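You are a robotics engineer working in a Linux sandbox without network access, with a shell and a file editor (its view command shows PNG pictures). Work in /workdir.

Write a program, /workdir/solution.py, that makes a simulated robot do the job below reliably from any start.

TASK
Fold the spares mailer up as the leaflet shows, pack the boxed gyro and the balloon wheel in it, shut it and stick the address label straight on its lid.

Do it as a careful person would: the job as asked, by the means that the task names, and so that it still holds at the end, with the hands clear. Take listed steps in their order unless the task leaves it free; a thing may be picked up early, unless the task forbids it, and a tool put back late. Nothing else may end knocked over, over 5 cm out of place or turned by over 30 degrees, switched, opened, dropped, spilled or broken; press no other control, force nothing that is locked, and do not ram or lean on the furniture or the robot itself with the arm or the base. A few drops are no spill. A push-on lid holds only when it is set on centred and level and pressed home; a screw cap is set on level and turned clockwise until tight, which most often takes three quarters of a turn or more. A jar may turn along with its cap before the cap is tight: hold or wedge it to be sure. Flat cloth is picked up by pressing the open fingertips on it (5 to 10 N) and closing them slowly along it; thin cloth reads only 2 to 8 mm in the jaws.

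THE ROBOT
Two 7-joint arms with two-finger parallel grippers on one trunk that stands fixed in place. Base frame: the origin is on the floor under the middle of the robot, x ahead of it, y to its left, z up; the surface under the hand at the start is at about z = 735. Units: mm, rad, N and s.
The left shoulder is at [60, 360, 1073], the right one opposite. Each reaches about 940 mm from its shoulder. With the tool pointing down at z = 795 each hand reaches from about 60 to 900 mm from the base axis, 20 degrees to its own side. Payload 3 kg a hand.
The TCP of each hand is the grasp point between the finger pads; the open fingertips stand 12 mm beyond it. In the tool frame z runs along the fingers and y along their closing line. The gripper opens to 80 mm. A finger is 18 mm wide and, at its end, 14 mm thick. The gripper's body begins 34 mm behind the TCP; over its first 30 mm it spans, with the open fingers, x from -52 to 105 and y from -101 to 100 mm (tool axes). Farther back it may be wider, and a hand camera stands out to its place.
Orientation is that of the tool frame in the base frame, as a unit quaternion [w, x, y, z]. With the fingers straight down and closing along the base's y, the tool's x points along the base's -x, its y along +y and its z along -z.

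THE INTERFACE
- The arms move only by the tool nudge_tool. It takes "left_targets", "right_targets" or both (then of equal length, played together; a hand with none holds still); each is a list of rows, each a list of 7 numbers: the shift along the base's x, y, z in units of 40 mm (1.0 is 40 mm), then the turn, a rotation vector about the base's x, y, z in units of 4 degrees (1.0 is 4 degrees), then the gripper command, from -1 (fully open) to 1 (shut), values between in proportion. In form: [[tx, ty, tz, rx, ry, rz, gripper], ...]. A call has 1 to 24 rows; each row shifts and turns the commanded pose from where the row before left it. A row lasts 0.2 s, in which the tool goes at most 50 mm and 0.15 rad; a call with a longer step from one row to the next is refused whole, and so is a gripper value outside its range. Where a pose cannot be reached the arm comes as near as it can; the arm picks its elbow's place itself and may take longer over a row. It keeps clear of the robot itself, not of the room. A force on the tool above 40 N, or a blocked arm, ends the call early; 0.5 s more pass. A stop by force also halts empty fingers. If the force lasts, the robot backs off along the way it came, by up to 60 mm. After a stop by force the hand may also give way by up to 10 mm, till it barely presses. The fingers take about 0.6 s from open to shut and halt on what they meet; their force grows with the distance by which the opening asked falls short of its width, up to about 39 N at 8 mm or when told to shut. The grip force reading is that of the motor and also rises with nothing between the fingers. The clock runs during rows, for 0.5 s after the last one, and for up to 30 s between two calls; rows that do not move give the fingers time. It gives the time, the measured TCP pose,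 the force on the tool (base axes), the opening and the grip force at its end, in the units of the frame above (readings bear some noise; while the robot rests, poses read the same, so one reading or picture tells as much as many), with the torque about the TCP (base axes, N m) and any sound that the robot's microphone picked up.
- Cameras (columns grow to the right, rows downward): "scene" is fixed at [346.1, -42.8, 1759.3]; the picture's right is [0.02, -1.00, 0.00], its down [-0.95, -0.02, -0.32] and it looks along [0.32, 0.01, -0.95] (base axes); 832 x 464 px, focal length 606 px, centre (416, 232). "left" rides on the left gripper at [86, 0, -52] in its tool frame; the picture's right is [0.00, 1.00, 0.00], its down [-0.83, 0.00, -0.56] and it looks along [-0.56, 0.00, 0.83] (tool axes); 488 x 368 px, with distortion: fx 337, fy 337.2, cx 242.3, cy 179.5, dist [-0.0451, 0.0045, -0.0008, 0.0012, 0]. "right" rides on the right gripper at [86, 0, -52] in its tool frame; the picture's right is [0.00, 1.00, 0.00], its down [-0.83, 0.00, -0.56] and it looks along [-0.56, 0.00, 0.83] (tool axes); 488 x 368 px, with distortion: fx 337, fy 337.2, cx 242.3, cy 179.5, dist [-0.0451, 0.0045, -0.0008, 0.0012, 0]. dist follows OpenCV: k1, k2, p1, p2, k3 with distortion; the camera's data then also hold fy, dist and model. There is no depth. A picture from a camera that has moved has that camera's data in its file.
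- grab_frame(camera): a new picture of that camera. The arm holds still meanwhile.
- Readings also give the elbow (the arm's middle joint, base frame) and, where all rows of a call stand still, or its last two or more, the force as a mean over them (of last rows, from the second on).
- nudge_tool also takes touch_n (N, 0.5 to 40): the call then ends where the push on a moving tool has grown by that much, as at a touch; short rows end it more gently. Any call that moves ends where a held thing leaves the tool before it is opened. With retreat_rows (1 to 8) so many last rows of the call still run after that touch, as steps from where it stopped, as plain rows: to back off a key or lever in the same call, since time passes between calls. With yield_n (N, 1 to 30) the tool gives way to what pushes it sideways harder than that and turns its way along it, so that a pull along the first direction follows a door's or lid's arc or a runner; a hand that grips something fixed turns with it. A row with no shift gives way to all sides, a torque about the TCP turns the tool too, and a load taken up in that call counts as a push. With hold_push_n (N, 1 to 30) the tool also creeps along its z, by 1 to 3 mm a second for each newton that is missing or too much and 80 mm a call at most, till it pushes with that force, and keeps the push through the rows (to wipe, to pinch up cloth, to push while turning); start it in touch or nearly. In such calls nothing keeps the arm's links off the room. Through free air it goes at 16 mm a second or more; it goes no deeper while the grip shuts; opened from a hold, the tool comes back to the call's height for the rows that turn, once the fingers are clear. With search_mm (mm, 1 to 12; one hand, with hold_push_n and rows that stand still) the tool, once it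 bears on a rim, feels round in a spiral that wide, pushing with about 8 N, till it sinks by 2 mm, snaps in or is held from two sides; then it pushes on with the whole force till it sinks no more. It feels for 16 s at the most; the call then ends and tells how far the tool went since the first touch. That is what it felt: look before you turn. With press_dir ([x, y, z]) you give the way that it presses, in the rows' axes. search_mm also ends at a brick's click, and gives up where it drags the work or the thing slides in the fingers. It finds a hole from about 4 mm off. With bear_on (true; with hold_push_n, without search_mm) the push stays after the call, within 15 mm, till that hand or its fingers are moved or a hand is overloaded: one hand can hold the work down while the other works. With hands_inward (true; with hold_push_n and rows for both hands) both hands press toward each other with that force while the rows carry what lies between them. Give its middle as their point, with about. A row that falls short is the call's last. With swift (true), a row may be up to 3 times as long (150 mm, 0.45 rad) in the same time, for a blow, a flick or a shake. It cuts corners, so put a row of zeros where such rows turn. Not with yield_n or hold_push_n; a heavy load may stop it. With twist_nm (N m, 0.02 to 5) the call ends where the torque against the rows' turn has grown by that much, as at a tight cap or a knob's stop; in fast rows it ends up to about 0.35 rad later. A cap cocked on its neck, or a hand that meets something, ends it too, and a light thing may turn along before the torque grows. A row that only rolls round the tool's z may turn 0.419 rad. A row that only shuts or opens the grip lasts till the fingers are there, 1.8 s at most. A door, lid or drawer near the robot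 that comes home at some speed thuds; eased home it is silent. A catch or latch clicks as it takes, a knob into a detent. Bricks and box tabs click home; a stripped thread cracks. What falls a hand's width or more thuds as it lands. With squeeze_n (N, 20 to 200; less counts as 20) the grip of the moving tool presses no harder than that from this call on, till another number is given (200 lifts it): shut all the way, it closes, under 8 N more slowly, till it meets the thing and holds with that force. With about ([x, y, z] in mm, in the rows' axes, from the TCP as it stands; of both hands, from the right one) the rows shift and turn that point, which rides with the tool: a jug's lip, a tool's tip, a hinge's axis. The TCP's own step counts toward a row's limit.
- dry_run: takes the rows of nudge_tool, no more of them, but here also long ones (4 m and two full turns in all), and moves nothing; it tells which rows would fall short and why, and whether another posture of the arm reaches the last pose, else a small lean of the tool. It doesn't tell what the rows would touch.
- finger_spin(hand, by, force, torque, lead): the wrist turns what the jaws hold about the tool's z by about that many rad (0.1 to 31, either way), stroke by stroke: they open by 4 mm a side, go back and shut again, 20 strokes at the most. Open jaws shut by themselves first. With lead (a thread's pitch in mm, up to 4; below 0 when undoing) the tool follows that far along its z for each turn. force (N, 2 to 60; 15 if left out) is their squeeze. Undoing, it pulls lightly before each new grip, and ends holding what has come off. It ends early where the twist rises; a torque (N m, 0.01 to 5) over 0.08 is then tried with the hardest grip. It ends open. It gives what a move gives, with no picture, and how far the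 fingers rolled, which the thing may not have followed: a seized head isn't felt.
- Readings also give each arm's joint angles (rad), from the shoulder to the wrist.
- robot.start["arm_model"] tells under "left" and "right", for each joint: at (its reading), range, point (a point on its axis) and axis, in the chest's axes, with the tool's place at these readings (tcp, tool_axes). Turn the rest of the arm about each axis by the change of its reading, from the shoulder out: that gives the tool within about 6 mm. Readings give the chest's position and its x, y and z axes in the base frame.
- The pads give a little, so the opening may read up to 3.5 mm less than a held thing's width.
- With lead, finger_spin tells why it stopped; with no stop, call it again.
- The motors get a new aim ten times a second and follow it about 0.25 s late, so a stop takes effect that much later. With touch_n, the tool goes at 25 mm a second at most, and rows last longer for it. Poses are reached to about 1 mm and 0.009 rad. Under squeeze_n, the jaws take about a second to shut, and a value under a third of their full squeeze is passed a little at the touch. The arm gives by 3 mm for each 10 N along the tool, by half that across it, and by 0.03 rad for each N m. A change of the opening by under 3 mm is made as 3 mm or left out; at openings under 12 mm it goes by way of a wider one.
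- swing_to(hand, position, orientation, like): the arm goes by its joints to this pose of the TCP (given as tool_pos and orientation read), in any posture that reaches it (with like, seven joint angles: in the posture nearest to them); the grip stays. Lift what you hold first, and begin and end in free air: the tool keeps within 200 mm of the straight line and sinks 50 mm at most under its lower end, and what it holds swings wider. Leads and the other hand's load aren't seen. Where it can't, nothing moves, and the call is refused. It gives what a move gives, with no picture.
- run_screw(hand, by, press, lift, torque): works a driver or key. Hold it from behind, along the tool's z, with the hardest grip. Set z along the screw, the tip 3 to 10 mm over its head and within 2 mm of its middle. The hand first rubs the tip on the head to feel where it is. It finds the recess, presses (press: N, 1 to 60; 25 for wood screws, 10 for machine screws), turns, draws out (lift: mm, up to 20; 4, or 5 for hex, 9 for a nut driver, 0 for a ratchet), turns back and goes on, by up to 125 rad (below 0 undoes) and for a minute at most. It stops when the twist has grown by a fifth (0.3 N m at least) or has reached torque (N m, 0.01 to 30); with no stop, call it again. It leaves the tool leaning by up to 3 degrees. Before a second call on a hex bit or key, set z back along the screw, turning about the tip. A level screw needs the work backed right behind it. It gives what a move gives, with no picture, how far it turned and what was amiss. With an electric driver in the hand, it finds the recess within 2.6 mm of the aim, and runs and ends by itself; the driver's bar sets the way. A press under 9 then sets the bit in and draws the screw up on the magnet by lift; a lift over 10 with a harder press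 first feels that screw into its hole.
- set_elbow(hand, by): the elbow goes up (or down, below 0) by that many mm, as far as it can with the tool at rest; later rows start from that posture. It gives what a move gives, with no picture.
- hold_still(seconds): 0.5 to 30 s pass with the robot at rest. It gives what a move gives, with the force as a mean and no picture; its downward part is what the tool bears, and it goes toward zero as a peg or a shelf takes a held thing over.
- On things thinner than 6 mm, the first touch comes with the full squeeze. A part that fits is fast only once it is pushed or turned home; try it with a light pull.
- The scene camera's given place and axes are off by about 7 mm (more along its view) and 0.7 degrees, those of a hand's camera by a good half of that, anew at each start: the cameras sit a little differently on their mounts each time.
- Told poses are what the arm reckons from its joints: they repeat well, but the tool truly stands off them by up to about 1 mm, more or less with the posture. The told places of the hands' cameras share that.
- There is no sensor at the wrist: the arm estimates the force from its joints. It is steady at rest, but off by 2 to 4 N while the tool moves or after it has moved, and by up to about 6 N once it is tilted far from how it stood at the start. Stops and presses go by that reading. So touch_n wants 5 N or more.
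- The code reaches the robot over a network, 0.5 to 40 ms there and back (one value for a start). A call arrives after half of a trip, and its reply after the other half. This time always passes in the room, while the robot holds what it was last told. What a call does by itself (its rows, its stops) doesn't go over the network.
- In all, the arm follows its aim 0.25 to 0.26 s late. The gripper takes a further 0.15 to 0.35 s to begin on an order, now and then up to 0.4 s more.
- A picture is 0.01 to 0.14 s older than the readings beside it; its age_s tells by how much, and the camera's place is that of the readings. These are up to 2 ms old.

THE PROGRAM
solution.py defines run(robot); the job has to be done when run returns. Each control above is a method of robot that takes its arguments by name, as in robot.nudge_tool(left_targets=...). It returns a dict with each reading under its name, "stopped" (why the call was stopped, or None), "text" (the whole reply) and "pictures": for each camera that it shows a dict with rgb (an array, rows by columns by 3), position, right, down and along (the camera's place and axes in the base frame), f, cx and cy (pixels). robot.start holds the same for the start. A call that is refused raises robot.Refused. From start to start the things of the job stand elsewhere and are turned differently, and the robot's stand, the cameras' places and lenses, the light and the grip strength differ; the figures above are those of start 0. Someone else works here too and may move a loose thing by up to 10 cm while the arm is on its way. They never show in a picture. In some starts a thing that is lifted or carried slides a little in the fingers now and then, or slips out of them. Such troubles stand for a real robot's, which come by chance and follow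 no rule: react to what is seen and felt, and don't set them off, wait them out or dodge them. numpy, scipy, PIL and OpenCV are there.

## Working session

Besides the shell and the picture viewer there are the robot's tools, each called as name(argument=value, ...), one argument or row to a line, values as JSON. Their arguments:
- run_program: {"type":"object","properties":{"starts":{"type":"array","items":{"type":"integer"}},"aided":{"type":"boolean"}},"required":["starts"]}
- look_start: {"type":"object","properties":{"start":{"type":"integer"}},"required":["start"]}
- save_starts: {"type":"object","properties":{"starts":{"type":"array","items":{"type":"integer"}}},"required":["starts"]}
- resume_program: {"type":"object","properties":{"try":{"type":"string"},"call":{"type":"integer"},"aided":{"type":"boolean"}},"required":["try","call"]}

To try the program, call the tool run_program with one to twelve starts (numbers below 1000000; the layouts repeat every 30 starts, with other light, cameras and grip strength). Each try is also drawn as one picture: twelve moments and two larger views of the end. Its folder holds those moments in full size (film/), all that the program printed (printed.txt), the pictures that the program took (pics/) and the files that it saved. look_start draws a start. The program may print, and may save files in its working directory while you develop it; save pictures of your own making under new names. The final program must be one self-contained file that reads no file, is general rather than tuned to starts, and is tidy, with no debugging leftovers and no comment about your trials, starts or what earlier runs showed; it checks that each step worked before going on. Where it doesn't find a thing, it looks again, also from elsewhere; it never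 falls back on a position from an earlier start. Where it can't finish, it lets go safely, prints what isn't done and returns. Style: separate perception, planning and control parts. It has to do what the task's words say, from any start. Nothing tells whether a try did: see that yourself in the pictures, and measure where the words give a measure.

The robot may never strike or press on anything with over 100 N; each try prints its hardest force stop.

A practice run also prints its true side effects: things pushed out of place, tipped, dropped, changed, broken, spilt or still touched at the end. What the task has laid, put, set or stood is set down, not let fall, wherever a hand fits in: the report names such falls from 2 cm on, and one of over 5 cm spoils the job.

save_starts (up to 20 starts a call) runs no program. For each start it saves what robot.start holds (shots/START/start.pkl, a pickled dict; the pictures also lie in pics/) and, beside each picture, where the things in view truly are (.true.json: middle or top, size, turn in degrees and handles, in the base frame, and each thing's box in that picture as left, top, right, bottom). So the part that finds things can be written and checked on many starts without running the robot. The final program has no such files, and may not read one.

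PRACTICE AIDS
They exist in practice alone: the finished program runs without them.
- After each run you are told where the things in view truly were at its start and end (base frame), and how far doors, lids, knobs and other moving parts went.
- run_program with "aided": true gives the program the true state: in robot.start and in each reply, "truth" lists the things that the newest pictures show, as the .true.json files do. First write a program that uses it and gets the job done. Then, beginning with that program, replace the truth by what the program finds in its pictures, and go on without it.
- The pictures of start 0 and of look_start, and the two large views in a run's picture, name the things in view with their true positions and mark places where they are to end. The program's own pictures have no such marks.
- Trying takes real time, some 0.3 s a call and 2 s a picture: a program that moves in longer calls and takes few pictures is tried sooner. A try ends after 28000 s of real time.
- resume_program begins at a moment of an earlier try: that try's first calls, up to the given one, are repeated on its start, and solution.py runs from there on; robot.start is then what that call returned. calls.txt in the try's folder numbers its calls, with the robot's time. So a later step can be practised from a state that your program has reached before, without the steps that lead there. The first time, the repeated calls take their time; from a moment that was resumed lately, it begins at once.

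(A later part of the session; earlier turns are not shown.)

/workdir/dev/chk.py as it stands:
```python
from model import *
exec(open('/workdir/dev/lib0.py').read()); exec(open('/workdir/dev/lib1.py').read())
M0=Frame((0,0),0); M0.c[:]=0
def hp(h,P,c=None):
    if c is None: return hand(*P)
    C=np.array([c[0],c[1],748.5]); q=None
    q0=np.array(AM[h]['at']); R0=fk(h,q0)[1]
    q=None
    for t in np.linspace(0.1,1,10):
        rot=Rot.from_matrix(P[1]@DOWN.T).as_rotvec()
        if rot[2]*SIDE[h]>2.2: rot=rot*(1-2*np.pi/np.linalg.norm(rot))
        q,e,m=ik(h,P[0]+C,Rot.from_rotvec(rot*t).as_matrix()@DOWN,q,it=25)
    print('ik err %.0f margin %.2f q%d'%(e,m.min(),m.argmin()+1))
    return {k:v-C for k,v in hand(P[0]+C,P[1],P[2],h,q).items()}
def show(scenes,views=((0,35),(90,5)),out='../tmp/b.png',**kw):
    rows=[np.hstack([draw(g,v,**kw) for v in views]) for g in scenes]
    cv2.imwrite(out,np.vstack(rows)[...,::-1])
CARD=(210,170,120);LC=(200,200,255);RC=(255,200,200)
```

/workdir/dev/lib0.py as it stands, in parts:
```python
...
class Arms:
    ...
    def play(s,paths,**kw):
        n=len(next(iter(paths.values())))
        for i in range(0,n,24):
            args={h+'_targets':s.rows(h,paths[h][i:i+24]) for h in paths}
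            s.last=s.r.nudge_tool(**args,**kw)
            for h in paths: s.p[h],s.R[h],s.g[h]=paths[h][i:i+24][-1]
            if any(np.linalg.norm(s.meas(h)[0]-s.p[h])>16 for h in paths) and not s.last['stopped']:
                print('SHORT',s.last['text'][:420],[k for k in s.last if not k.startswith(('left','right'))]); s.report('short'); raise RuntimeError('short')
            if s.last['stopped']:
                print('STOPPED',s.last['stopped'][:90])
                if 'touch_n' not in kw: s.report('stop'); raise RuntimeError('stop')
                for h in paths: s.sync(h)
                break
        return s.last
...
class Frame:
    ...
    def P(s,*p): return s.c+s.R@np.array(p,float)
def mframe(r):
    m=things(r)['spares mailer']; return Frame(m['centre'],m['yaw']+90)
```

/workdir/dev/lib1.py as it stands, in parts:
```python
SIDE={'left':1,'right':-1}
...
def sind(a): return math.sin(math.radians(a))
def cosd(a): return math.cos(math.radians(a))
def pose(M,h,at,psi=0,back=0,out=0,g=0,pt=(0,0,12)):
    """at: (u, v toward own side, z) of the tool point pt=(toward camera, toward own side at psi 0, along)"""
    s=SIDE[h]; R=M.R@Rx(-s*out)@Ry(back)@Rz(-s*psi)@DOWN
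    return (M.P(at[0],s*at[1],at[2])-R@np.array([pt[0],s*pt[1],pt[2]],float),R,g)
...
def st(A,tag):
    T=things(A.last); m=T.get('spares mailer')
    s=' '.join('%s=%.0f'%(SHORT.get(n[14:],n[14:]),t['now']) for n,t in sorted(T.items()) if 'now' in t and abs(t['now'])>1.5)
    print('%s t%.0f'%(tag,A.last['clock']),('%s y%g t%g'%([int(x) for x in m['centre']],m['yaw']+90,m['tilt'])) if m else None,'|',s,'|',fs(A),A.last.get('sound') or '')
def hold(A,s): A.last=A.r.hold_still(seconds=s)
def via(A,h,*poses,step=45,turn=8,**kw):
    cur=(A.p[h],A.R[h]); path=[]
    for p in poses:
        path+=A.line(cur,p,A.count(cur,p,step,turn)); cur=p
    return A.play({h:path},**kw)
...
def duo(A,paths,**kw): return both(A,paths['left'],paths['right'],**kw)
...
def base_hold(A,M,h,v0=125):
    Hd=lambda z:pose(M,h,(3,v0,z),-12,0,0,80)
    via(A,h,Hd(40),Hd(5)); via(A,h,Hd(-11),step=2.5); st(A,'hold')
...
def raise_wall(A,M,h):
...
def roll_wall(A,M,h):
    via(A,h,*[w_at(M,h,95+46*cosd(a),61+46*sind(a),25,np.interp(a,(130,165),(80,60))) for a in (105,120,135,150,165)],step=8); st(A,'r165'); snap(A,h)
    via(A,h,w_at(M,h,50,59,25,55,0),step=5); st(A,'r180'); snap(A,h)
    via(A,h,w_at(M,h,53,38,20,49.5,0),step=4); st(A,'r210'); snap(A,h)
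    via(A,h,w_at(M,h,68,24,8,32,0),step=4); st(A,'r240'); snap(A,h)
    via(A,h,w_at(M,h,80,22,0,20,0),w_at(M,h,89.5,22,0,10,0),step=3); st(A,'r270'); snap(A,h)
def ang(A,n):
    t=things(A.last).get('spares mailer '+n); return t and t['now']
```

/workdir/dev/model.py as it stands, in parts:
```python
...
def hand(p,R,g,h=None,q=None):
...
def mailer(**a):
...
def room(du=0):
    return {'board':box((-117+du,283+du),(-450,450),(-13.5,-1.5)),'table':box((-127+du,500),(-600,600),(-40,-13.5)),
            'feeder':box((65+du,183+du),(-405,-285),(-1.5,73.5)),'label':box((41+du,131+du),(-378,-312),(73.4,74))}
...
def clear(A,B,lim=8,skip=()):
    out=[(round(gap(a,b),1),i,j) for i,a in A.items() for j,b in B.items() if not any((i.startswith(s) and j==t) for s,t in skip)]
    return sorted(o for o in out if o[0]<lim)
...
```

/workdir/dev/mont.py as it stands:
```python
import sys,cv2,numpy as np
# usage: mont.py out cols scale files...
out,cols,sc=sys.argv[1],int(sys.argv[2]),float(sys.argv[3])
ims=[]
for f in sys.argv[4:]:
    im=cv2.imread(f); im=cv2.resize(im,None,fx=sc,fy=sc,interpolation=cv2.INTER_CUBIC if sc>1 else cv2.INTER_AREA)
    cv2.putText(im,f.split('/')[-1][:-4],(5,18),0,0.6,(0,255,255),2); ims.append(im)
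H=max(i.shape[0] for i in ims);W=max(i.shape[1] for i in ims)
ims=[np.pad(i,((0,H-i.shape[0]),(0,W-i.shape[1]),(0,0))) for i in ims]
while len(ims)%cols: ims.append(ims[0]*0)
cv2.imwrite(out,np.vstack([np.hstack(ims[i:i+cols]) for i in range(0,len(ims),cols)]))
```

resume_program(
  try="runs/031_start0",
  call=34,
  aided=true,
)

```text
start 0: the program ran to its end; ended at 142 s after 31 calls; force stops 1, the hardest at 40 N; side effects: pc box is still touched; pc box right roll is still touched; pc box right inner is still touched; pc box left side is still touched; pc box left inner is still touched; picture: runs/032_start0/film.png
truly, at the start (base frame, mm): spares mailer middle [619.0, -6.0, 748.0], turned -90.0 degrees; boxed gyro middle [763.0, 316.0, 755.0], turned 56.0 degrees; spares mailer inside top [623.0, -6.0, 750.0], turned -90.0 degrees; balloon wheel middle [590.0, 272.0, 755.0], turned -167.0 degrees; address label middle [707.0, -350.0, 822.0], turned -90.0 degrees; spares mailer right front ear middle [535.0, -126.0, 748.0], turned to -0.0 degrees (shut 90.0, open 0.0); spares mailer right wall top middle [620.0, -166.0, 748.0], turned to -0.0 degrees (shut 90.0, open 0.0); spares mailer right outer wall middle [620.0, -134.0, 748.0], turned to 0.0 degrees (shut 90.0, open 0.0); spares mailer right inner wall middle [620.0, -198.0, 748.0], turned to -0.0 degrees (shut 90.0, open 0.0); spares mailer right back ear middle [704.0, -125.0, 748.0], turned to 0.0 degrees (shut 90.0, open 0.0); spares mailer front wall middle [533.0, -7.0, 748.0], turned to 0.0 degrees (shut 90.0, open 0.0); spares mailer back wall middle [704.0, -5.0, 748.0], turned to -0.0 degrees (shut 90.0, open 0.0); spares mailer left inner wall middle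 [617.0, 186.0, 748.0], turned to -0.0 degrees (shut 90.0, open 0.0); black project board middle [702.0, -5.0, 741.0], turned -90.0 degrees; spares mailer left front ear middle [533.0, 113.0, 748.0], turned to -0.0 degrees (shut 90.0, open 0.0); spares mailer left wall top middle [617.0, 154.0, 748.0], turned to -0.0 degrees (shut 90.0, open 0.0)
truly, at the end (base frame, mm): spares mailer middle [601.0, -3.0, 748.0], turned -97.0 degrees; boxed gyro middle [763.0, 316.0, 755.0], turned 56.0 degrees; spares mailer inside top [605.0, -4.0, 750.0], turned -97.0 degrees; balloon wheel middle [590.0, 272.0, 755.0], turned -167.0 degrees; address label middle [707.0, -350.0, 822.0], turned -90.0 degrees; spares mailer left inner wall middle [610.0, 72.0, 792.0], turned to 112.4 degrees (shut 90.0, open 0.0); spares mailer right outer wall middle [585.0, -130.0, 748.0], turned to 0.0 degrees (shut 90.0, open 0.0); spares mailer left outer wall middle [613.0, 95.0, 778.0], turned to 89.7 degrees (shut 90.0, open 0.0); spares mailer left wall top middle [613.0, 93.0, 810.0], turned to 24.1 degrees (shut 90.0, open 0.0); spares mailer right wall top middle [581.0, -162.0, 748.0], turned to -0.2 degrees (shut 90.0, open 0.0); spares mailer left front ear middle [574.0, 96.0, 781.0], turned to 89.7 degrees (shut 90.0, open 0.0); spares mailer right inner wall middle [577.0, -193.0, 748.0], turned to 0.1 degrees (shut 90.0, open 0.0); spares mailer right front ear middle [518.0, -113.0, 774.0], turned to -12.3 degrees (shut 90.0, open 0.0); spares mailer front wall middle [538.0, 5.0, 776.0], turned to 76.5 degrees (shut 90.0, open 0.0); spares mailer back wall middle [667.0, -11.0, 776.0], turned to 69.1 degrees (shut 90.0, open 0.0); spares mailer left lid wing middle [718.0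, 91.0, 851.0], turned to 0.0 degrees (shut 90.0, open 0.0)
truly, parts that move: spares mailer right front ear turns from 90 (shut) to 0 (open) degrees: -0 at the start, -27.3 to -0 on the way, -12.3 at the end; spares mailer right wall top turns from 90 (shut) to 0 (open) degrees: -0 at the start, -0.4 to 1.3 on the way, -0.2 at the end; spares mailer right outer wall turns from 90 (shut) to 0 (open) degrees: 0 at the start, -0.7 to 0 on the way, 0 at the end; spares mailer right inner wall turns from 90 (shut) to 0 (open) degrees: -0 at the start, -0 to 0.5 on the way, 0.1 at the end; spares mailer right back ear turns from 90 (shut) to 0 (open) degrees: 0 at the start, -4 to 4 on the way, 1.3 at the end; spares mailer front wall turns from 90 (shut) to 0 (open) degrees: 0 at the start, 0 to 146.1 on the way, 76.5 at the end; spares mailer back wall turns from 90 (shut) to 0 (open) degrees: -0 at the start, -0 to 138.9 on the way, 69.1 at the end; spares mailer left inner wall turns from 90 (shut) to 0 (open) degrees: -0 at the start, -0 to 114.5 on the way, 112.4 at the end

be in t110 [599, -4, 748] y-7 t0 | LBe=-2 RFe=-12 | l F[2, 10, 2] e[1, 5, -2] r F[1, -6, 22] e[1, -2, 0] 
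be t113 [601, -5, 748] y-7 t0 | LBe=123 LFe=79 RFe=-12 | l F[0, 3, 2] e[1, 0, -2] r F[0, -6, 23] e[1, -2, 0] 
be free t117 [601, -5, 748] y-7 t0 | LBe=68 LFe=79 RFe=-12 | l F[0, 0, 2] e[0, 0, -2] r F[0, -6, 23] e[1, -2, 0] 
edge t122 [600, -4, 748] y-7 t0 | B=70 LBe=68 RFe=-12 | l F[0, 7, 8] e[1, 3, 1] r F[1, -5, 22] e[1, -2, 0] 
w19 t123 [600, -5, 748] y-7 t0 | LBe=68 LFe=79 Li=9 Lt=9 RFe=-12 | l F[-1, 10, 1] e[1, 5, -2] r F[0, -7, 22] e[0, -2, 0] 
w36 t125 [600, -5, 748] y-7 t0 | LBe=68 LFe=79 Li=27 Lt=14 RFe=-12 | l F[0, 10, 7] e[2, 6, 0] r F[1, -6, 22] e[0, -2, 0] 
w38 t126 [600, -5, 748] y-7 t0 | LBe=68 LFe=79 Li=55 Lt=13 RFe=-12 | l F[0, 5, 3] e[1, 2, -2] r F[0, -6, 22] e[0, -2, 0] 
w52 t128 [600, -5, 748] y-7 t0 | LBe=68 LFe=79 Li=57 Lo=10 Lt=13 RFe=-12 | l F[0, 3, 0] e[1, 1, -3] r F[0, -6, 22] e[0, -2, 0] 
w70 t129 [600, -5, 748] y-7 t0 | LBe=68 LFe=79 Li=52 Lo=27 Lt=11 RFe=-12 | l F[0, 2, 1] e[0, 0, -2] r F[0, -6, 23] e[0, -2, 0] 
w86 t130 [600, -5, 748] y-7 t0 | LBe=68 LFe=79 Li=47 Lo=44 Lt=9 RFe=-12 | l F[-1, 1, 1] e[1, 0, -3] r F[0, -5, 22] e[0, -2, 0] 
w97 t131 [600, -5, 748] y-7 t0 | LBe=76 LFe=80 Li=42 Lo=60 Lt=7 RFe=-12 | l F[0, 1, 0] e[1, 1, -3] r F[0, -5, 22] e[0, -2, 0] 
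w90 t134 [600, -4, 748] y-7 t0 | LBe=80 LFe=83 Li=47 Lo=69 Lt=9 RFe=-12 | l F[0, 1, 1] e[1, 0, -2] r F[0, -5, 22] e[0, -2, 0] 
r165 t136 [600, -4, 748] y-7 t0 | LBe=92 LFe=91 Li=76 Lo=91 Lt=14 RFe=-12 | l F[2, 1, 2] e[1, 0, -2] r F[0, -5, 22] e[0, -2, 0] 
r180 t137 [600, -4, 748] y-7 t0 | F=77 LBe=91 LFe=90 Li=89 Lo=90 Lt=11 RFe=-12 | l F[1, 2, 1] e[1, 1, -2] r F[0, -5, 22] e[0, -2, 0] 
r210 t139 [600, -4, 748] y-7 t0 | F=76 LBe=93 LFe=94 Li=113 Lo=91 Lt=10 RFe=-12 | l F[0, 3, 3] e[1, 1, -2] r F[1, -5, 22] e[0, -2, 0] 
r240 t141 [600, -4, 748] y-7 t0 | F=76 LBe=89 LFe=90 Li=114 Lo=90 Lt=20 RFe=-12 | l F[-4, -4, 15] e[0, -4, 4] r F[1, -4, 22] e[0, -1, 0] 
STOPPED stopped in row 4 (right hand): the force on the tool passed its limit at 40 N (the reading
stop left p [612.6  77.  787.4] err [  0.1 -11.8   4.9] aerr 2.6 F [0.4, 1.2, 4.7] w 39.6 q [0.113, 0.689, 0.353, 1.929, -0.337, 0.565, 0.548]
stop right p [ 589.  -125.9  762.3] err [ 0.6 -0.6  0.2] aerr 0.3 F [0.7, -0.7, 1.1] w 79.6 q [0.108, 0.654, 0.283, 2.061, -0.384, 0.475, 0.963]
ERR t142 [601, -3, 748] y-7 t0 | F=76 LBe=89 LFe=90 Li=112 Lo=90 Lt=24 RFe=-12 | l F[0, 1, 5] e[0, -12, 5] r F[1, -1, 1] e[1, -1, 0]
```

```bash
cd /workdir; head -12 runs/032_start0/printed.txt; ls runs/032_start0/pics; python dev/mont.py tmp/a.png 3 1 runs/032_start0/pics/*left.png
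```

```text
f150 t87 [595, 0, 748] y-5 t0 | B=78 F=144 LFe=-18 RFe=-18 | l F[-9, 1, 13] e[-2, -1, 4] r F[0, -1, 22] e[0, 0, 0] 
dwell t98 [595, 0, 748] y-5 t0 | B=78 F=146 LFe=-27 RFe=-27 | l F[-5, 0, 10] e[0, -1, 3] r F[1, -1, 21] e[0, 0, 0] 
ffree t100 [595, 0, 748] y-5 t0 | B=78 F=87 LFe=-12 RFe=-12 | l F[0, 0, 1] e[0, 0, -2] r F[-1, -3, 23] e[0, 0, 0] 
fe t104 [600, -5, 748] y-7 t0 | LFe=142 RFe=-12 | l F[1, 2, 1] e[0, 1, -2] r F[1, -7, 22] e[1, -3, 0] 
fe free t108 [599, -4, 748] y-7 t0 | B=77 LFe=79 RFe=-12 | l F[-1, 0, 1] e[1, 0, -3] r F[1, -6, 23] e[1, -2, 0] 
be in t110 [599, -4, 748] y-7 t0 | LBe=-2 RFe=-12 | l F[2, 10, 2] e[1, 5, -2] r F[1, -6, 22] e[1, -2, 0] 
be t113 [601, -5, 748] y-7 t0 | LBe=123 LFe=79 RFe=-12 | l F[0, 3, 2] e[1, 0, -2] r F[0, -6, 23] e[1, -2, 0] 
be free t117 [601, -5, 748] y-7 t0 | LBe=68 LFe=79 RFe=-12 | l F[0, 0, 2] e[0, 0, -2] r F[0, -6, 23] e[1, -2, 0] 
edge t122 [600, -4, 748] y-7 t0 | B=70 LBe=68 RFe=-12 | l F[0, 7, 8] e[1, 3, 1] r F[1, -5, 22] e[1, -2, 0] 
w19 t123 [600, -5, 748] y-7 t0 | LBe=68 LFe=79 Li=9 Lt=9 RFe=-12 | l F[-1, 10, 1] e[1, 5, -2] r F[0, -7, 22] e[0, -2, 0] 
w36 t125 [600, -5, 748] y-7 t0 | LBe=68 LFe=79 Li=27 Lt=14 RFe=-12 | l F[0, 10, 7] e[2, 6, 0] r F[1, -6, 22] e[0, -2, 0] 
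w38 t126 [600, -5, 748] y-7 t0 | LBe=68 LFe=79 Li=55 Lt=13 RFe=-12 | l F[0, 5, 3] e[1, 2, -2] r F[0, -6, 22] e[0, -2, 0] 
054_scene.json
054_scene.png
073_left.json
073_left.png
079_left.json
079_left.png
081_left.json
081_left.png
083_left.json
083_left.png
086_left.json
086_left.png
```

View /workdir/runs/032_start0/film.png

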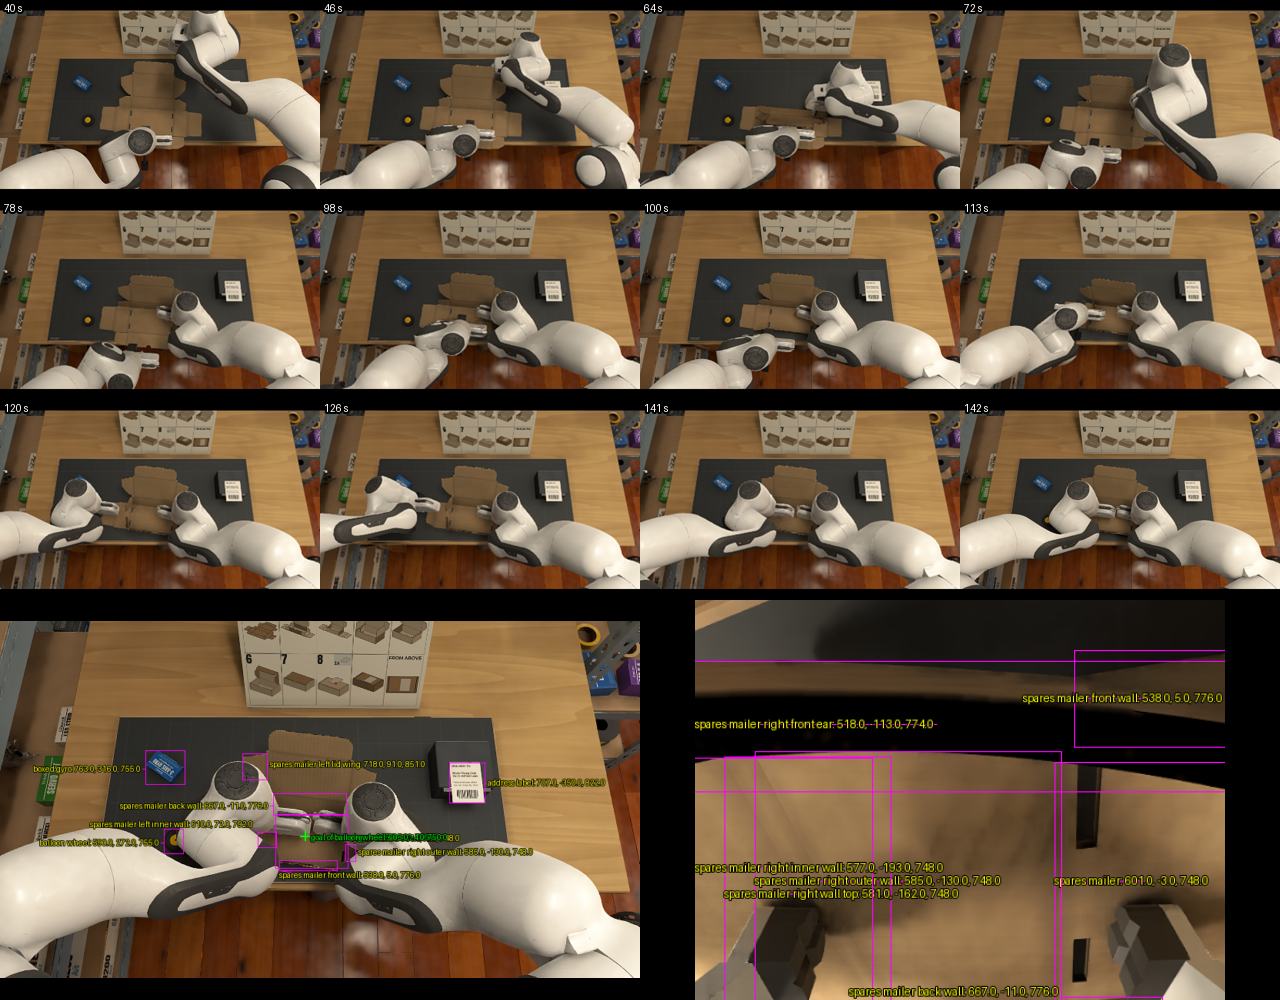

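View /workdir/tmp/a.png

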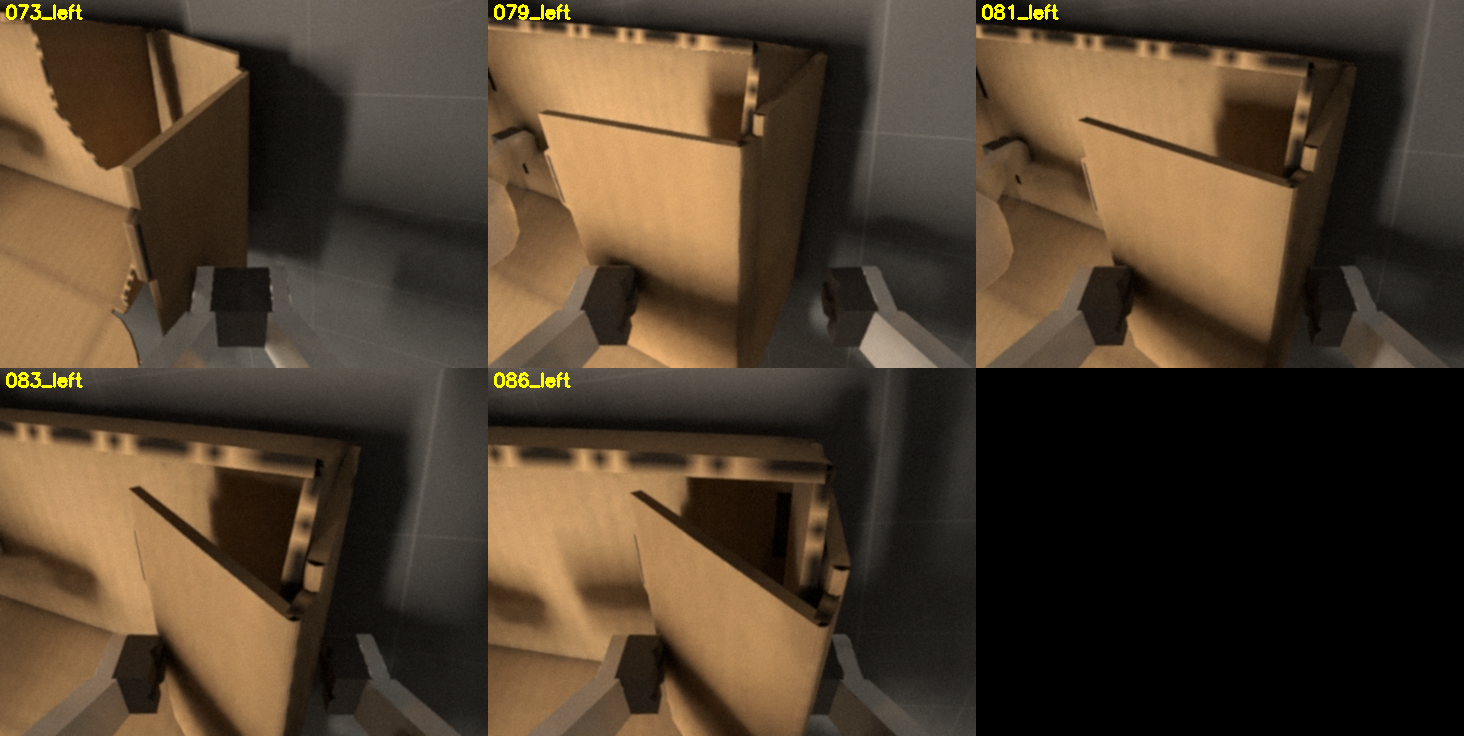

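```bash
cd /workdir
cat > dev/lib2.py <<'E'
def overfold(A,M,back,front,uh=-48,goal=150):
    Hd=lambda z:pose(M,front,(uh,0,z),0,-20,0,80,(7,0,12))
    def B(u,z,lean,psi=180,v=99): return pose(M,back,(u,v,z),psi,lean,10,80,(-9,46,12))
    duo(A,{front:[Hd(20),Hd(6)],back:[B(228,170,0,160,105),B(228,40,0,160,105)]})
    via(A,front,Hd(-9),step=2); st(A,'hold')
    def at(a,r=46): return B(56.5+r*cosd(a)+1.5*sind(a),r*sind(a)-1.5*cosd(a),25,180,np.interp(a,(100,125),(99,78)))
    via(A,back,B(195,35,5,170),B(150,35,18),B(100,42,25),at(80),at(90),step=22); st(A,'b90')
    via(A,back,at(100),at(110),at(120),at(135),step=6); st(A,'b135')
    for a in range(145,181,5):
        via(A,back,at(a),step=3); hold(A,1); st(A,'b%d'%a)
        if (ang(A,'back wall') or 0)>goal-2 or np.linalg.norm(A.last[back+'_wrist_force'])>27: break
    hold(A,9); st(A,'dwell')
    via(A,back,at(135),at(125),at(110),at(95),step=12);via(A,back,B(110,50,20),B(160,80,10),step=20); st(A,'free')
def fp_at(M,h,a,g=44,v=80): return pose(M,h,(-56.5-57.5*cosd(a),v,57.5*sind(a)),90,-24,0,g,(0,-g/2,0))
def fgrip(M,h,z,g,v=80): return pose(M,h,(-56.5,v,z),90,0,0,g)
def shift(P,M,h,d): return (P[0]+M.R@np.array([d[0],SIDE[h]*d[1],d[2]]),P[1],P[2])
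def swap1(A,M,back,front):
    f=fp_at(M,front,0)
    duo(A,{back:[pose(M,back,(175,160,260),180,0,0,80),pose(M,back,(100,190,250),90,0,0,80),pose(M,back,(-5,150,220),-12,0,0,80),pose(M,back,(0,130,120),-12,0,0,80)],
           front:[pose(M,front,(-50,10,30),0,-20,0,80),pose(M,front,(-110,80,60),20,-24,0,44),shift(f,M,front,(-15,0,60)),shift(f,M,front,(-8,0,30))]})
def pinch_f(A,M,h):
    via(A,h,shift(fp_at(M,h,0),M,h,(-6,0,0)))
    via(A,h,*[fp_at(M,h,a) for a in (0,5,10,20,30,45,60,70)],step=8); st(A,'f70')
    via(A,h,fgrip(M,h,30,44),step=8); via(A,h,fgrip(M,h,30,0)); st(A,'pinch')
    via(A,h,fgrip(M,h,26,0),step=2); st(A,'press')
def be1_at(M,h,u,v): return pose(M,h,(u,v,20),90,0,27,80,(0,40,12))
def be_at(M,h,e,r=42):
    z=np.interp(e,(20,70,100,150),(34,30,15,7)); lean=np.interp(e,(20,90),(-30,-22))
    along=np.interp(e,(70,95),(0,12))
    return pose(M,h,(58-r*sind(e)+1.5*cosd(e),95+r*cosd(e)+1.5*sind(e),z+(12-along)*0.85),0,lean,0,80,(np.interp(e,(80,100),(9,-9)),-53,along))
def fe_at(M,h,e,r=37):
    return pose(M,h,(-56.5+r*sind(e)-1.5*cosd(e),95+r*cosd(e)+1.5*sind(e),25),0,np.interp(e,(70,110),(-8,4)),0,80,(np.interp(e,(80,100),(-9,9)),-53,12))
def ears(A,M,h,top=158):
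    via(A,h,shift(be1_at(M,h,100,185),M,h,(-30,0,40)),be1_at(M,h,100,185),be1_at(M,h,100,135),step=30); st(A,'be1 in')
    via(A,h,be1_at(M,h,60,137),be1_at(M,h,22,130),step=20); st(A,'be1')
    b=be_at(M,h,12)
    via(A,h,be1_at(M,h,40,137),shift(be1_at(M,h,60,190),M,h,(0,0,25)),shift(b,M,h,(-20,45,15)),shift(b,M,h,(0,25,0)),b,step=30); st(A,'be in')
    via(A,h,*[be_at(M,h,e) for e in (25,40,55,70,80,90,100)],step=20); st(A,'be100')
    via(A,h,*[be_at(M,h,e) for e in np.linspace(100,top,6)[1:]],step=8); st(A,'be'); hold(A,6); st(A,'dwell')
    via(A,h,*[be_at(M,h,e) for e in (140,125,110,95,80,70)],shift(be_at(M,h,70),M,h,(-10,40,10)),step=20); st(A,'be free')
    via(A,h,shift(fe_at(M,h,0),M,h,(20,35,0)),shift(fe_at(M,h,0),M,h,(-8,35,0)),shift(fe_at(M,h,0),M,h,(-8,0,0)),step=30)
    via(A,h,*[fe_at(M,h,e) for e in np.linspace(0,top,13)],step=20); st(A,'fe'); hold(A,6); st(A,'dwell')
    via(A,h,*[fe_at(M,h,e) for e in (140,125,110,95,80,70)],shift(fe_at(M,h,70),M,h,(10,30,10)),step=20); st(A,'fe free')
E
cd dev; sed -i "s#exec(open('/workdir/dev/lib1.py').read())#exec(open('/workdir/dev/lib1.py').read()); exec(open('/workdir/dev/lib2.py').read())#" chk.py
cat > t1.py <<'E'
from chk import *
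h='left';o='right'
H=hand(*fgrip(M0,o,26,3))
base=dict(F=90,B=88,lid=-14)
def c(tag,P,**a):
    m=mailer(**{**base,**a})[0]; hh=hand(*P)
    print(tag,[(x,i,j) for x,i,j in clear(hh,{**m,**room(29)},9)][:6],[(x,i,j) for x,i,j in clear(hh,H,20)][:2])
for u,v,e in ((100,185,-20),(100,135,-20),(80,136,-20),(60,137,0),(22,130,50)): c('be1 %d %d'%(u,v),be1_at(M0,h,u,v),LBe=e)
for e in (12,25,40,55,70,80,90,100,120,140,158): c('be %d'%e,be_at(M0,h,e),LBe=max(e,25))
for e in (0,40,80,100,130,158): c('fe %d'%e,fe_at(M0,h,e),LBe=90,LFe=e)
H={}
for a in (0,10,30,50,70): c('fp %d'%a,fp_at(M0,h,a),F=a)
c('grip',fgrip(M0,h,30,44),F=68)
E
python t1.py
```

```text
be1 100 185 [] []
be1 100 135 [(-11.9, 'block', 'Lw'), (8.4, 'body', 'Lw')] []
be1 80 136 [(2.4, 'tip+', 'LBe'), (7.6, 'block', 'Lw')] []
be1 60 137 [(0.6, 'tip+', 'LBe')] []
be1 22 130 [(-3.5, 'tip+', 'LBe'), (-0.0, 'tip-', 'LFe'), (8.1, 'fin+', 'LBe'), (8.2, 'body', 'Lw')] []
be 12 [(3.7, 'fin-', 'LBe'), (6.1, 'tip-', 'LBe'), (7.3, 'body', 'Lw'), (8.9, 'fin-', 'Lw')] []
be 25 [(-2.4, 'tip-', 'LBe'), (1.0, 'fin-', 'LBe')] []
be 40 [(-2.6, 'tip-', 'LBe'), (0.1, 'fin-', 'LBe')] []
be 55 [(-2.4, 'tip-', 'LBe'), (-0.8, 'fin-', 'LBe')] []
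be 70 [(-2.0, 'fin-', 'LBe'), (-1.8, 'tip-', 'LBe')] []
be 80 [(-4.5, 'fin-', 'LBe'), (-1.7, 'tip-', 'LBe')] []
be 90 [(-6.1, 'fin-', 'LBe'), (-1.0, 'tip-', 'LBe')] []
be 100 [(-4.6, 'fin-', 'LBe'), (-1.2, 'tip-', 'LBe'), (6.8, 'tip+', 'Li'), (6.8, 'tip-', 'Lo'), (6.8, 'tip-', 'base')] []
be 120 [(-1.9, 'fin-', 'LBe'), (-1.4, 'tip-', 'LBe'), (3.6, 'tip+', 'Li'), (3.6, 'tip-', 'base'), (5.3, 'tip+', 'Lt'), (6.6, 'tip+', 'board')] []
be 140 [(-1.6, 'tip-', 'LBe'), (0.4, 'tip+', 'Li'), (0.4, 'tip+', 'Lt'), (0.4, 'tip-', 'base'), (0.8, 'tip+', 'Lo'), (1.7, 'fin-', 'LBe')] []
be 158 [(-1.5, 'tip-', 'LBe'), (-1.2, 'tip+', 'Lo'), (-1.2, 'tip+', 'Lt'), (-1.2, 'tip-', 'base'), (-0.6, 'tip+', 'Li'), (1.8, 'tip+', 'board')] []
fe 0 [(-0.0, 'tip-', 'LFe'), (2.5, 'fin-', 'LFe')] []
fe 40 [(-3.5, 'fin-', 'LFe'), (-0.6, 'tip-', 'LFe')] []
fe 80 [(-6.7, 'fin-', 'LFe'), (-1.0, 'tip-', 'LFe')] []
fe 100 [(-4.6, 'fin-', 'LFe'), (-1.0, 'tip-', 'LFe'), (5.1, 'tip-', 'LBe'), (5.4, 'fin-', 'LBe')] []
fe 130 [(-2.6, 'fin-', 'LFe'), (-0.8, 'tip-', 'LFe')] []
fe 158 [(-0.7, 'fin-', 'LFe'), (-0.4, 'tip-', 'LFe')] []
fp 0 [(-0.6, 'tip-', 'F'), (5.4, 'tip+', 'F'), (6.0, 'tip+', 'LFe'), (6.0, 'tip-', 'LFe'), (8.4, 'tip+', 'board')] []
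fp 10 [(-0.8, 'tip-', 'F'), (6.0, 'tip-', 'LFe')] []
fp 30 [(-1.2, 'tip-', 'F'), (6.0, 'tip-', 'LFe')] []
fp 50 [(-1.4, 'tip-', 'F'), (6.0, 'tip-', 'LFe'), (8.2, 'fin-', 'F')] []
fp 70 [(-2.3, 'tip-', 'F'), (6.0, 'tip-', 'LFe'), (7.9, 'fin-', 'F')] []
grip [(0.9, 'tip-', 'F'), (6.0, 'tip-', 'LFe'), (8.2, 'fin-', 'F')] []
```

```bash
cd /workdir/dev; python - <<'E'
s=open('lib2.py').read()
s=s.replace("def be1_at(M,h,u,v): return pose(M,h,(u,v,20),90,0,27,80,(0,40,12))","def be1_at(M,h,u,v): return pose(M,h,(u,v,18),np.interp(u,(30,88),(90,115)),0,30,50,(0,25,12))")
s=s.replace("(34,30,15,7)","(34,32,22,12)").replace("def fe_at(M,h,e,r=37)","def fe_at(M,h,e,r=35)")
s=s.replace("shift(be1_at(M,h,100,185),M,h,(-30,0,40)),be1_at(M,h,100,185),be1_at(M,h,100,135)","shift(be1_at(M,h,88,185),M,h,(-20,0,70)),be1_at(M,h,88,185),be1_at(M,h,88,136)")
s=s.replace("be1_at(M,h,60,137),be1_at(M,h,22,130)","be1_at(M,h,60,137),be1_at(M,h,20,134)")
open('lib2.py','w').write(s)
s=open('t1.py').read()
s=s.replace("((100,185,-20),(100,135,-20),(80,136,-20),(60,137,0),(22,130,50))","((88,185,-20),(88,136,-20),(75,136,-20),(60,137,0),(40,136,25),(20,134,50))")
open('t1.py','w').write(s)
E
python t1.py | head -17
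cd ..; cat dev/lib0.py dev/lib1.py dev/lib2.py > solution.py; cat >> solution.py <<'E'
def run(robot):
    A=Arms(robot); M=mframe(robot.start)
    back='right'; front='left'
    try:
        overfold(A,M,back,front); M=mframe(A.last)
        swap1(A,M,back,front); st(A,'swap')
        base_hold(A,M,back); pinch_f(A,M,front); M=mframe(A.last)
        via(A,back,pose(M,back,(0,140,90),-12,0,0,80),pose(M,back,(0,220,120),45,0,10,50)); st(A,'up'); M=mframe(A.last)
        ears(A,M,back); M=mframe(A.last)
        raise_wall(A,M,back); roll_wall(A,M,back)
    except RuntimeError as e: st(A,'ERR')
E
```

```text
be1 88 185 [(-1.1, 'tip-', 'Li'), (1.9, 'tip-', 'board')] []
be1 88 136 [(-1.1, 'tip-', 'Li'), (0.8, 'tip-', 'Lt'), (1.9, 'tip-', 'board'), (4.3, 'tip-', 'Lo'), (4.9, 'block', 'Lw'), (8.6, 'tip+', 'LBe')] []
be1 75 136 [(-2.8, 'tip+', 'LBe'), (1.6, 'tip-', 'Lt'), (1.9, 'tip-', 'Li'), (4.3, 'tip-', 'Lo'), (4.6, 'tip-', 'board'), (5.2, 'fin+', 'LBe')] []
be1 60 137 [(-1.3, 'tip+', 'LBe'), (5.0, 'tip-', 'Lo'), (5.0, 'tip-', 'Lt'), (7.3, 'fin+', 'LBe'), (7.7, 'tip-', 'Li'), (8.0, 'tip-', 'board')] []
be1 40 136 [(-3.7, 'tip+', 'LBe'), (7.5, 'fin+', 'LBe')] []
be1 20 134 [(-1.5, 'tip+', 'LBe'), (3.8, 'fin-', 'LFe')] []
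be 12 [(3.7, 'fin-', 'LBe'), (6.1, 'tip-', 'LBe'), (7.3, 'body', 'Lw'), (8.9, 'fin-', 'Lw')] []
be 25 [(-2.3, 'tip-', 'LBe'), (1.2, 'fin-', 'LBe')] []
be 40 [(-2.4, 'tip-', 'LBe'), (0.8, 'fin-', 'LBe')] []
be 55 [(-2.2, 'tip-', 'LBe'), (0.4, 'fin-', 'LBe')] []
be 70 [(-1.8, 'tip-', 'LBe'), (-0.3, 'fin-', 'LBe')] []
be 80 [(-2.3, 'fin-', 'LBe'), (-1.7, 'tip-', 'LBe')] []
be 90 [(-3.4, 'fin-', 'LBe'), (-1.0, 'tip-', 'LBe')] []
be 100 [(-2.9, 'fin-', 'LBe'), (-1.1, 'tip-', 'LBe')] []
be 120 [(-1.3, 'fin-', 'LBe'), (-1.3, 'tip-', 'LBe')] []
be 140 [(-1.4, 'tip-', 'LBe'), (1.9, 'fin-', 'LBe'), (5.8, 'tip+', 'Li'), (5.8, 'tip+', 'Lo'), (5.8, 'tip+', 'Lt'), (5.8, 'tip-', 'base')] []
be 158 [(-1.4, 'tip-', 'LBe'), (3.8, 'tip+', 'Li'), (3.8, 'tip+', 'Lo'), (3.8, 'tip+', 'Lt'), (3.8, 'tip-', 'base'), (4.1, 'block', 'Lw')] []
```

```bash
cd /workdir; sed -i 's/return pose(M,h,(u,v,18),np.interp/return pose(M,h,(u,v,np.interp(u,(30,88),(19,26))),np.interp/' dev/lib2.py solution.py; grep -n "def be1_at" solution.py
```

```text
213:def be1_at(M,h,u,v): return pose(M,h,(u,v,np.interp(u,(30,88),(19,26))),np.interp(u,(30,88),(90,115)),0,30,50,(0,25,12))
```

resume_program(
  try="runs/027_start0",
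  call=16,
  aided=true,
)

```text
start 0: the program ran to its end; ended at 63 s after 15 calls; force stops 0; side effects: pc box is still touched; pc box back is still touched; pc box lid is still touched; pc box right inner is still touched; picture: runs/033_start0/film.png
truly, at the start (base frame, mm): spares mailer middle [619.0, -6.0, 748.0], turned -90.0 degrees; boxed gyro middle [763.0, 316.0, 755.0], turned 56.0 degrees; spares mailer inside top [623.0, -6.0, 750.0], turned -90.0 degrees; balloon wheel middle [590.0, 272.0, 755.0], turned -167.0 degrees; address label middle [707.0, -350.0, 822.0], turned -90.0 degrees; spares mailer right front ear middle [535.0, -126.0, 748.0], turned to -0.0 degrees (shut 90.0, open 0.0); spares mailer right wall top middle [620.0, -166.0, 748.0], turned to -0.0 degrees (shut 90.0, open 0.0); spares mailer right outer wall middle [620.0, -134.0, 748.0], turned to 0.0 degrees (shut 90.0, open 0.0); spares mailer right inner wall middle [620.0, -198.0, 748.0], turned to -0.0 degrees (shut 90.0, open 0.0); spares mailer right back ear middle [704.0, -125.0, 748.0], turned to 0.0 degrees (shut 90.0, open 0.0); spares mailer front wall middle [533.0, -7.0, 748.0], turned to 0.0 degrees (shut 90.0, open 0.0); spares mailer back wall middle [704.0, -5.0, 748.0], turned to -0.0 degrees (shut 90.0, open 0.0); spares mailer left inner wall middle [617.0, 186.0, 748.0], turned to -0.0 degrees (shut 90.0, open 0.0); black project board middle [702.0, -5.0, 741.0], turned -90.0 degrees; spares mailer left front ear middle [533.0, 113.0, 748.0], turned to -0.0 degrees (shut 90.0, open 0.0); spares mailer left wall top middle [617.0, 154.0, 748.0], turned to -0.0 degrees (shut 90.0, open 0.0)
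truly, at the end (base frame, mm): spares mailer middle [590.0, -2.0, 748.0], turned -94.0 degrees; boxed gyro middle [763.0, 316.0, 755.0], turned 56.0 degrees; spares mailer inside top [594.0, -2.0, 750.0], turned -94.0 degrees; balloon wheel middle [590.0, 272.0, 755.0], turned -167.0 degrees; address label middle [707.0, -350.0, 822.0], turned -90.0 degrees; spares mailer right back ear middle [622.0, -122.0, 773.0], turned to -27.9 degrees (shut 90.0, open 0.0); spares mailer right outer wall middle [582.0, -129.0, 748.0], turned to 0.0 degrees (shut 90.0, open 0.0); spares mailer front wall middle [505.0, 3.0, 749.0], turned to 1.1 degrees (shut 90.0, open 0.0); spares mailer right wall top middle [579.0, -162.0, 748.0], turned to -0.0 degrees (shut 90.0, open 0.0); spares mailer lid middle [577.0, -1.0, 831.0], turned to -34.9 degrees (shut 90.0, open 0.0); spares mailer right lid wing middle [569.0, -109.0, 832.0], turned to 0.4 degrees (shut 90.0, open 0.0); spares mailer right inner wall middle [577.0, -193.0, 748.0], turned to 0.0 degrees (shut 90.0, open 0.0); spares mailer back wall middle [622.0, -4.0, 764.0], turned to 147.1 degrees (shut 90.0, open 0.0); spares mailer right front ear middle [498.0, -116.0, 749.0], turned to 0.0 degrees (shut 90.0, open 0.0); spares mailer left front ear middle [514.0, 123.0, 749.0], turned to 0.2 degrees (shut 90.0, open 0.0); spares mailer left lid wing middle [584.0, 107.0, 832.0], turned to 0.0 degrees (shut 90.0, open 0.0)
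truly, parts that move: spares mailer right front ear turns from 90 (shut) to 0 (open) degrees: -0 at the start, -0 to -0 on the way, 0 at the end; spares mailer right wall top turns from 90 (shut) to 0 (open) degrees: -0 at the start, -0 to -0 on the way, -0 at the end; spares mailer right outer wall turns from 90 (shut) to 0 (open) degrees: 0 at the start, 0 to 0 on the way, 0 at the end; spares mailer right inner wall turns from 90 (shut) to 0 (open) degrees: -0 at the start, -0 to -0 on the way, 0 at the end; spares mailer right back ear turns from 90 (shut) to 0 (open) degrees: 0 at the start, -27.9 to 1.8 on the way, -27.9 at the end; spares mailer front wall turns from 90 (shut) to 0 (open) degrees: 0 at the start, 0 to 1.1 on the way, 1.1 at the end; spares mailer back wall turns from 90 (shut) to 0 (open) degrees: -0 at the start, -0 to 147.1 on the way, 147.1 at the end; spares mailer left inner wall turns from 90 (shut) to 0 (open) degrees: -0 at the start, -0 to -0 on the way, -0 at the end
hold t45 [590, -2, 748] y-4 t0 | B=47 | l F[-4, 6, 26] e[0, 0, 11] r F[-1, 0, 0] e[0, 0, 0] 
b90 t48 [590, -2, 749] y-4 t0 | B=90 RBe=2 | l F[-2, 5, 25] e[0, 0, 11] r F[3, 0, 0] e[1, 0, 1] 
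b135 t50 [590, -2, 748] y-4 t0 | B=129 lid=-9 | l F[-3, 5, 26] e[0, 0, 11] r F[5, -5, 6] e[4, -3, 3] 
b145 t53 [590, -2, 748] y-4 t0 | B=136 lid=-17 RBe=-2 | l F[-2, 5, 26] e[0, 0, 11] r F[7, -5, 10] e[5, -2, 6] 
b150 t55 [590, -2, 748] y-4 t0 | B=138 lid=-20 RBe=-7 | l F[-3, 5, 26] e[0, 0, 11] r F[8, -6, 14] e[6, -2, 7] 
b155 t58 [590, -2, 748] y-4 t0 | B=141 lid=-25 RBe=-12 | l F[-4, 6, 26] e[0, 0, 11] r F[7, -6, 16] e[6, -2, 9] 
b160 t60 [590, -2, 748] y-4 t0 | B=144 lid=-30 RBe=-21 | l F[-3, 6, 26] e[0, 0, 11] r F[5, -7, 20] e[6, -2, 10] 
b165 t62 [590, -2, 748] y-4 t0 | B=146 lid=-33 RBe=-26 | l F[-3, 6, 25] e[0, 0, 11] r F[7, -5, 25] e[7, -2, 13] 
SHORT clock: 63.4
left_tool_pos: [544.6, 0.9, 764.4]
left_orientation: [0.178, 0.032, 0.984, -0.006]
left_wrist_force: [-2.9, 5.5, 25.2]
left_moment: [0.22, -0.03, -0.14]
left_gripper_width: 79.6
left_finger_force: 0.0
left_joint angles: [0.632, 0.658, -0.058, 2.07, -0.951, 0.176, 1.45]
left_elbow: [271.0, 211.1, 1271.9]
right_tool_pos: [613.9, -130.1, 773.1]
right_orientation: [-0.103, 0.973, -0.011, -0.205]
right_wrist_f ['stopped', 'text', 'clock', 'chest position', 'chest axes', 'truth', 'pictures']
short left p [544.6   0.9 764.4] err [ 0.  -0.3 11.2] aerr 0.6 F [-2.9, 5.5, 25.2] w 79.6 q [0.632, 0.658, -0.058, 2.07, -0.951, 0.176, 1.45]
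short right p [ 613.9 -130.1  773.1] err [ 8.  -2.2 16.2] aerr 1.5 F [7.4, -5.1, 31.3] w 79.6 q [-0.387, 1.021, 0.812, 1.689, -0.422, 1.058, -2.58]
ERR t63 [590, -2, 748] y-4 t0 | B=147 lid=-35 RBe=-28 | l F[-3, 6, 25] e[0, 0, 11] r F[7, -5, 31] e[8, -2, 16]
```

```bash
cd /workdir; python - <<'E'
s=open('dev/lib2.py').read()
s=s.replace("def B(u,z,lean,psi=180,v=99): return pose(M,back,(u,v,z),psi,lean,10,80,(-9,46,12))","def B(u,z,lean,psi=180,v=99,out=10): return pose(M,back,(u,v,z),psi,lean,out,80,(-9,46,12))")
s=s.replace("25,180,np.interp(a,(100,125),(99,78)))","25,180,np.interp(a,(100,125),(99,78)),np.interp(a,(105,135),(10,2)))")
open('dev/lib2.py','w').write(s)
s=open('dev/lib0.py').read().replace(">16 for h",">22 for h").replace("print('SHORT',s.last['text'][:420],[k for k in s.last if not k.startswith(('left','right'))]);","print('SHORT',s.last['text'][-300:]);")
open('dev/lib0.py','w').write(s)
E
sed -n '/^def run/,$p' solution.py > dev/run.py
cat > mk.sh <<'E'
cd /workdir; cat dev/lib0.py dev/lib1.py dev/lib2.py dev/run.py > solution.py; python -m py_compile solution.py
E
sh mk.sh
```

```text
(no output)
```

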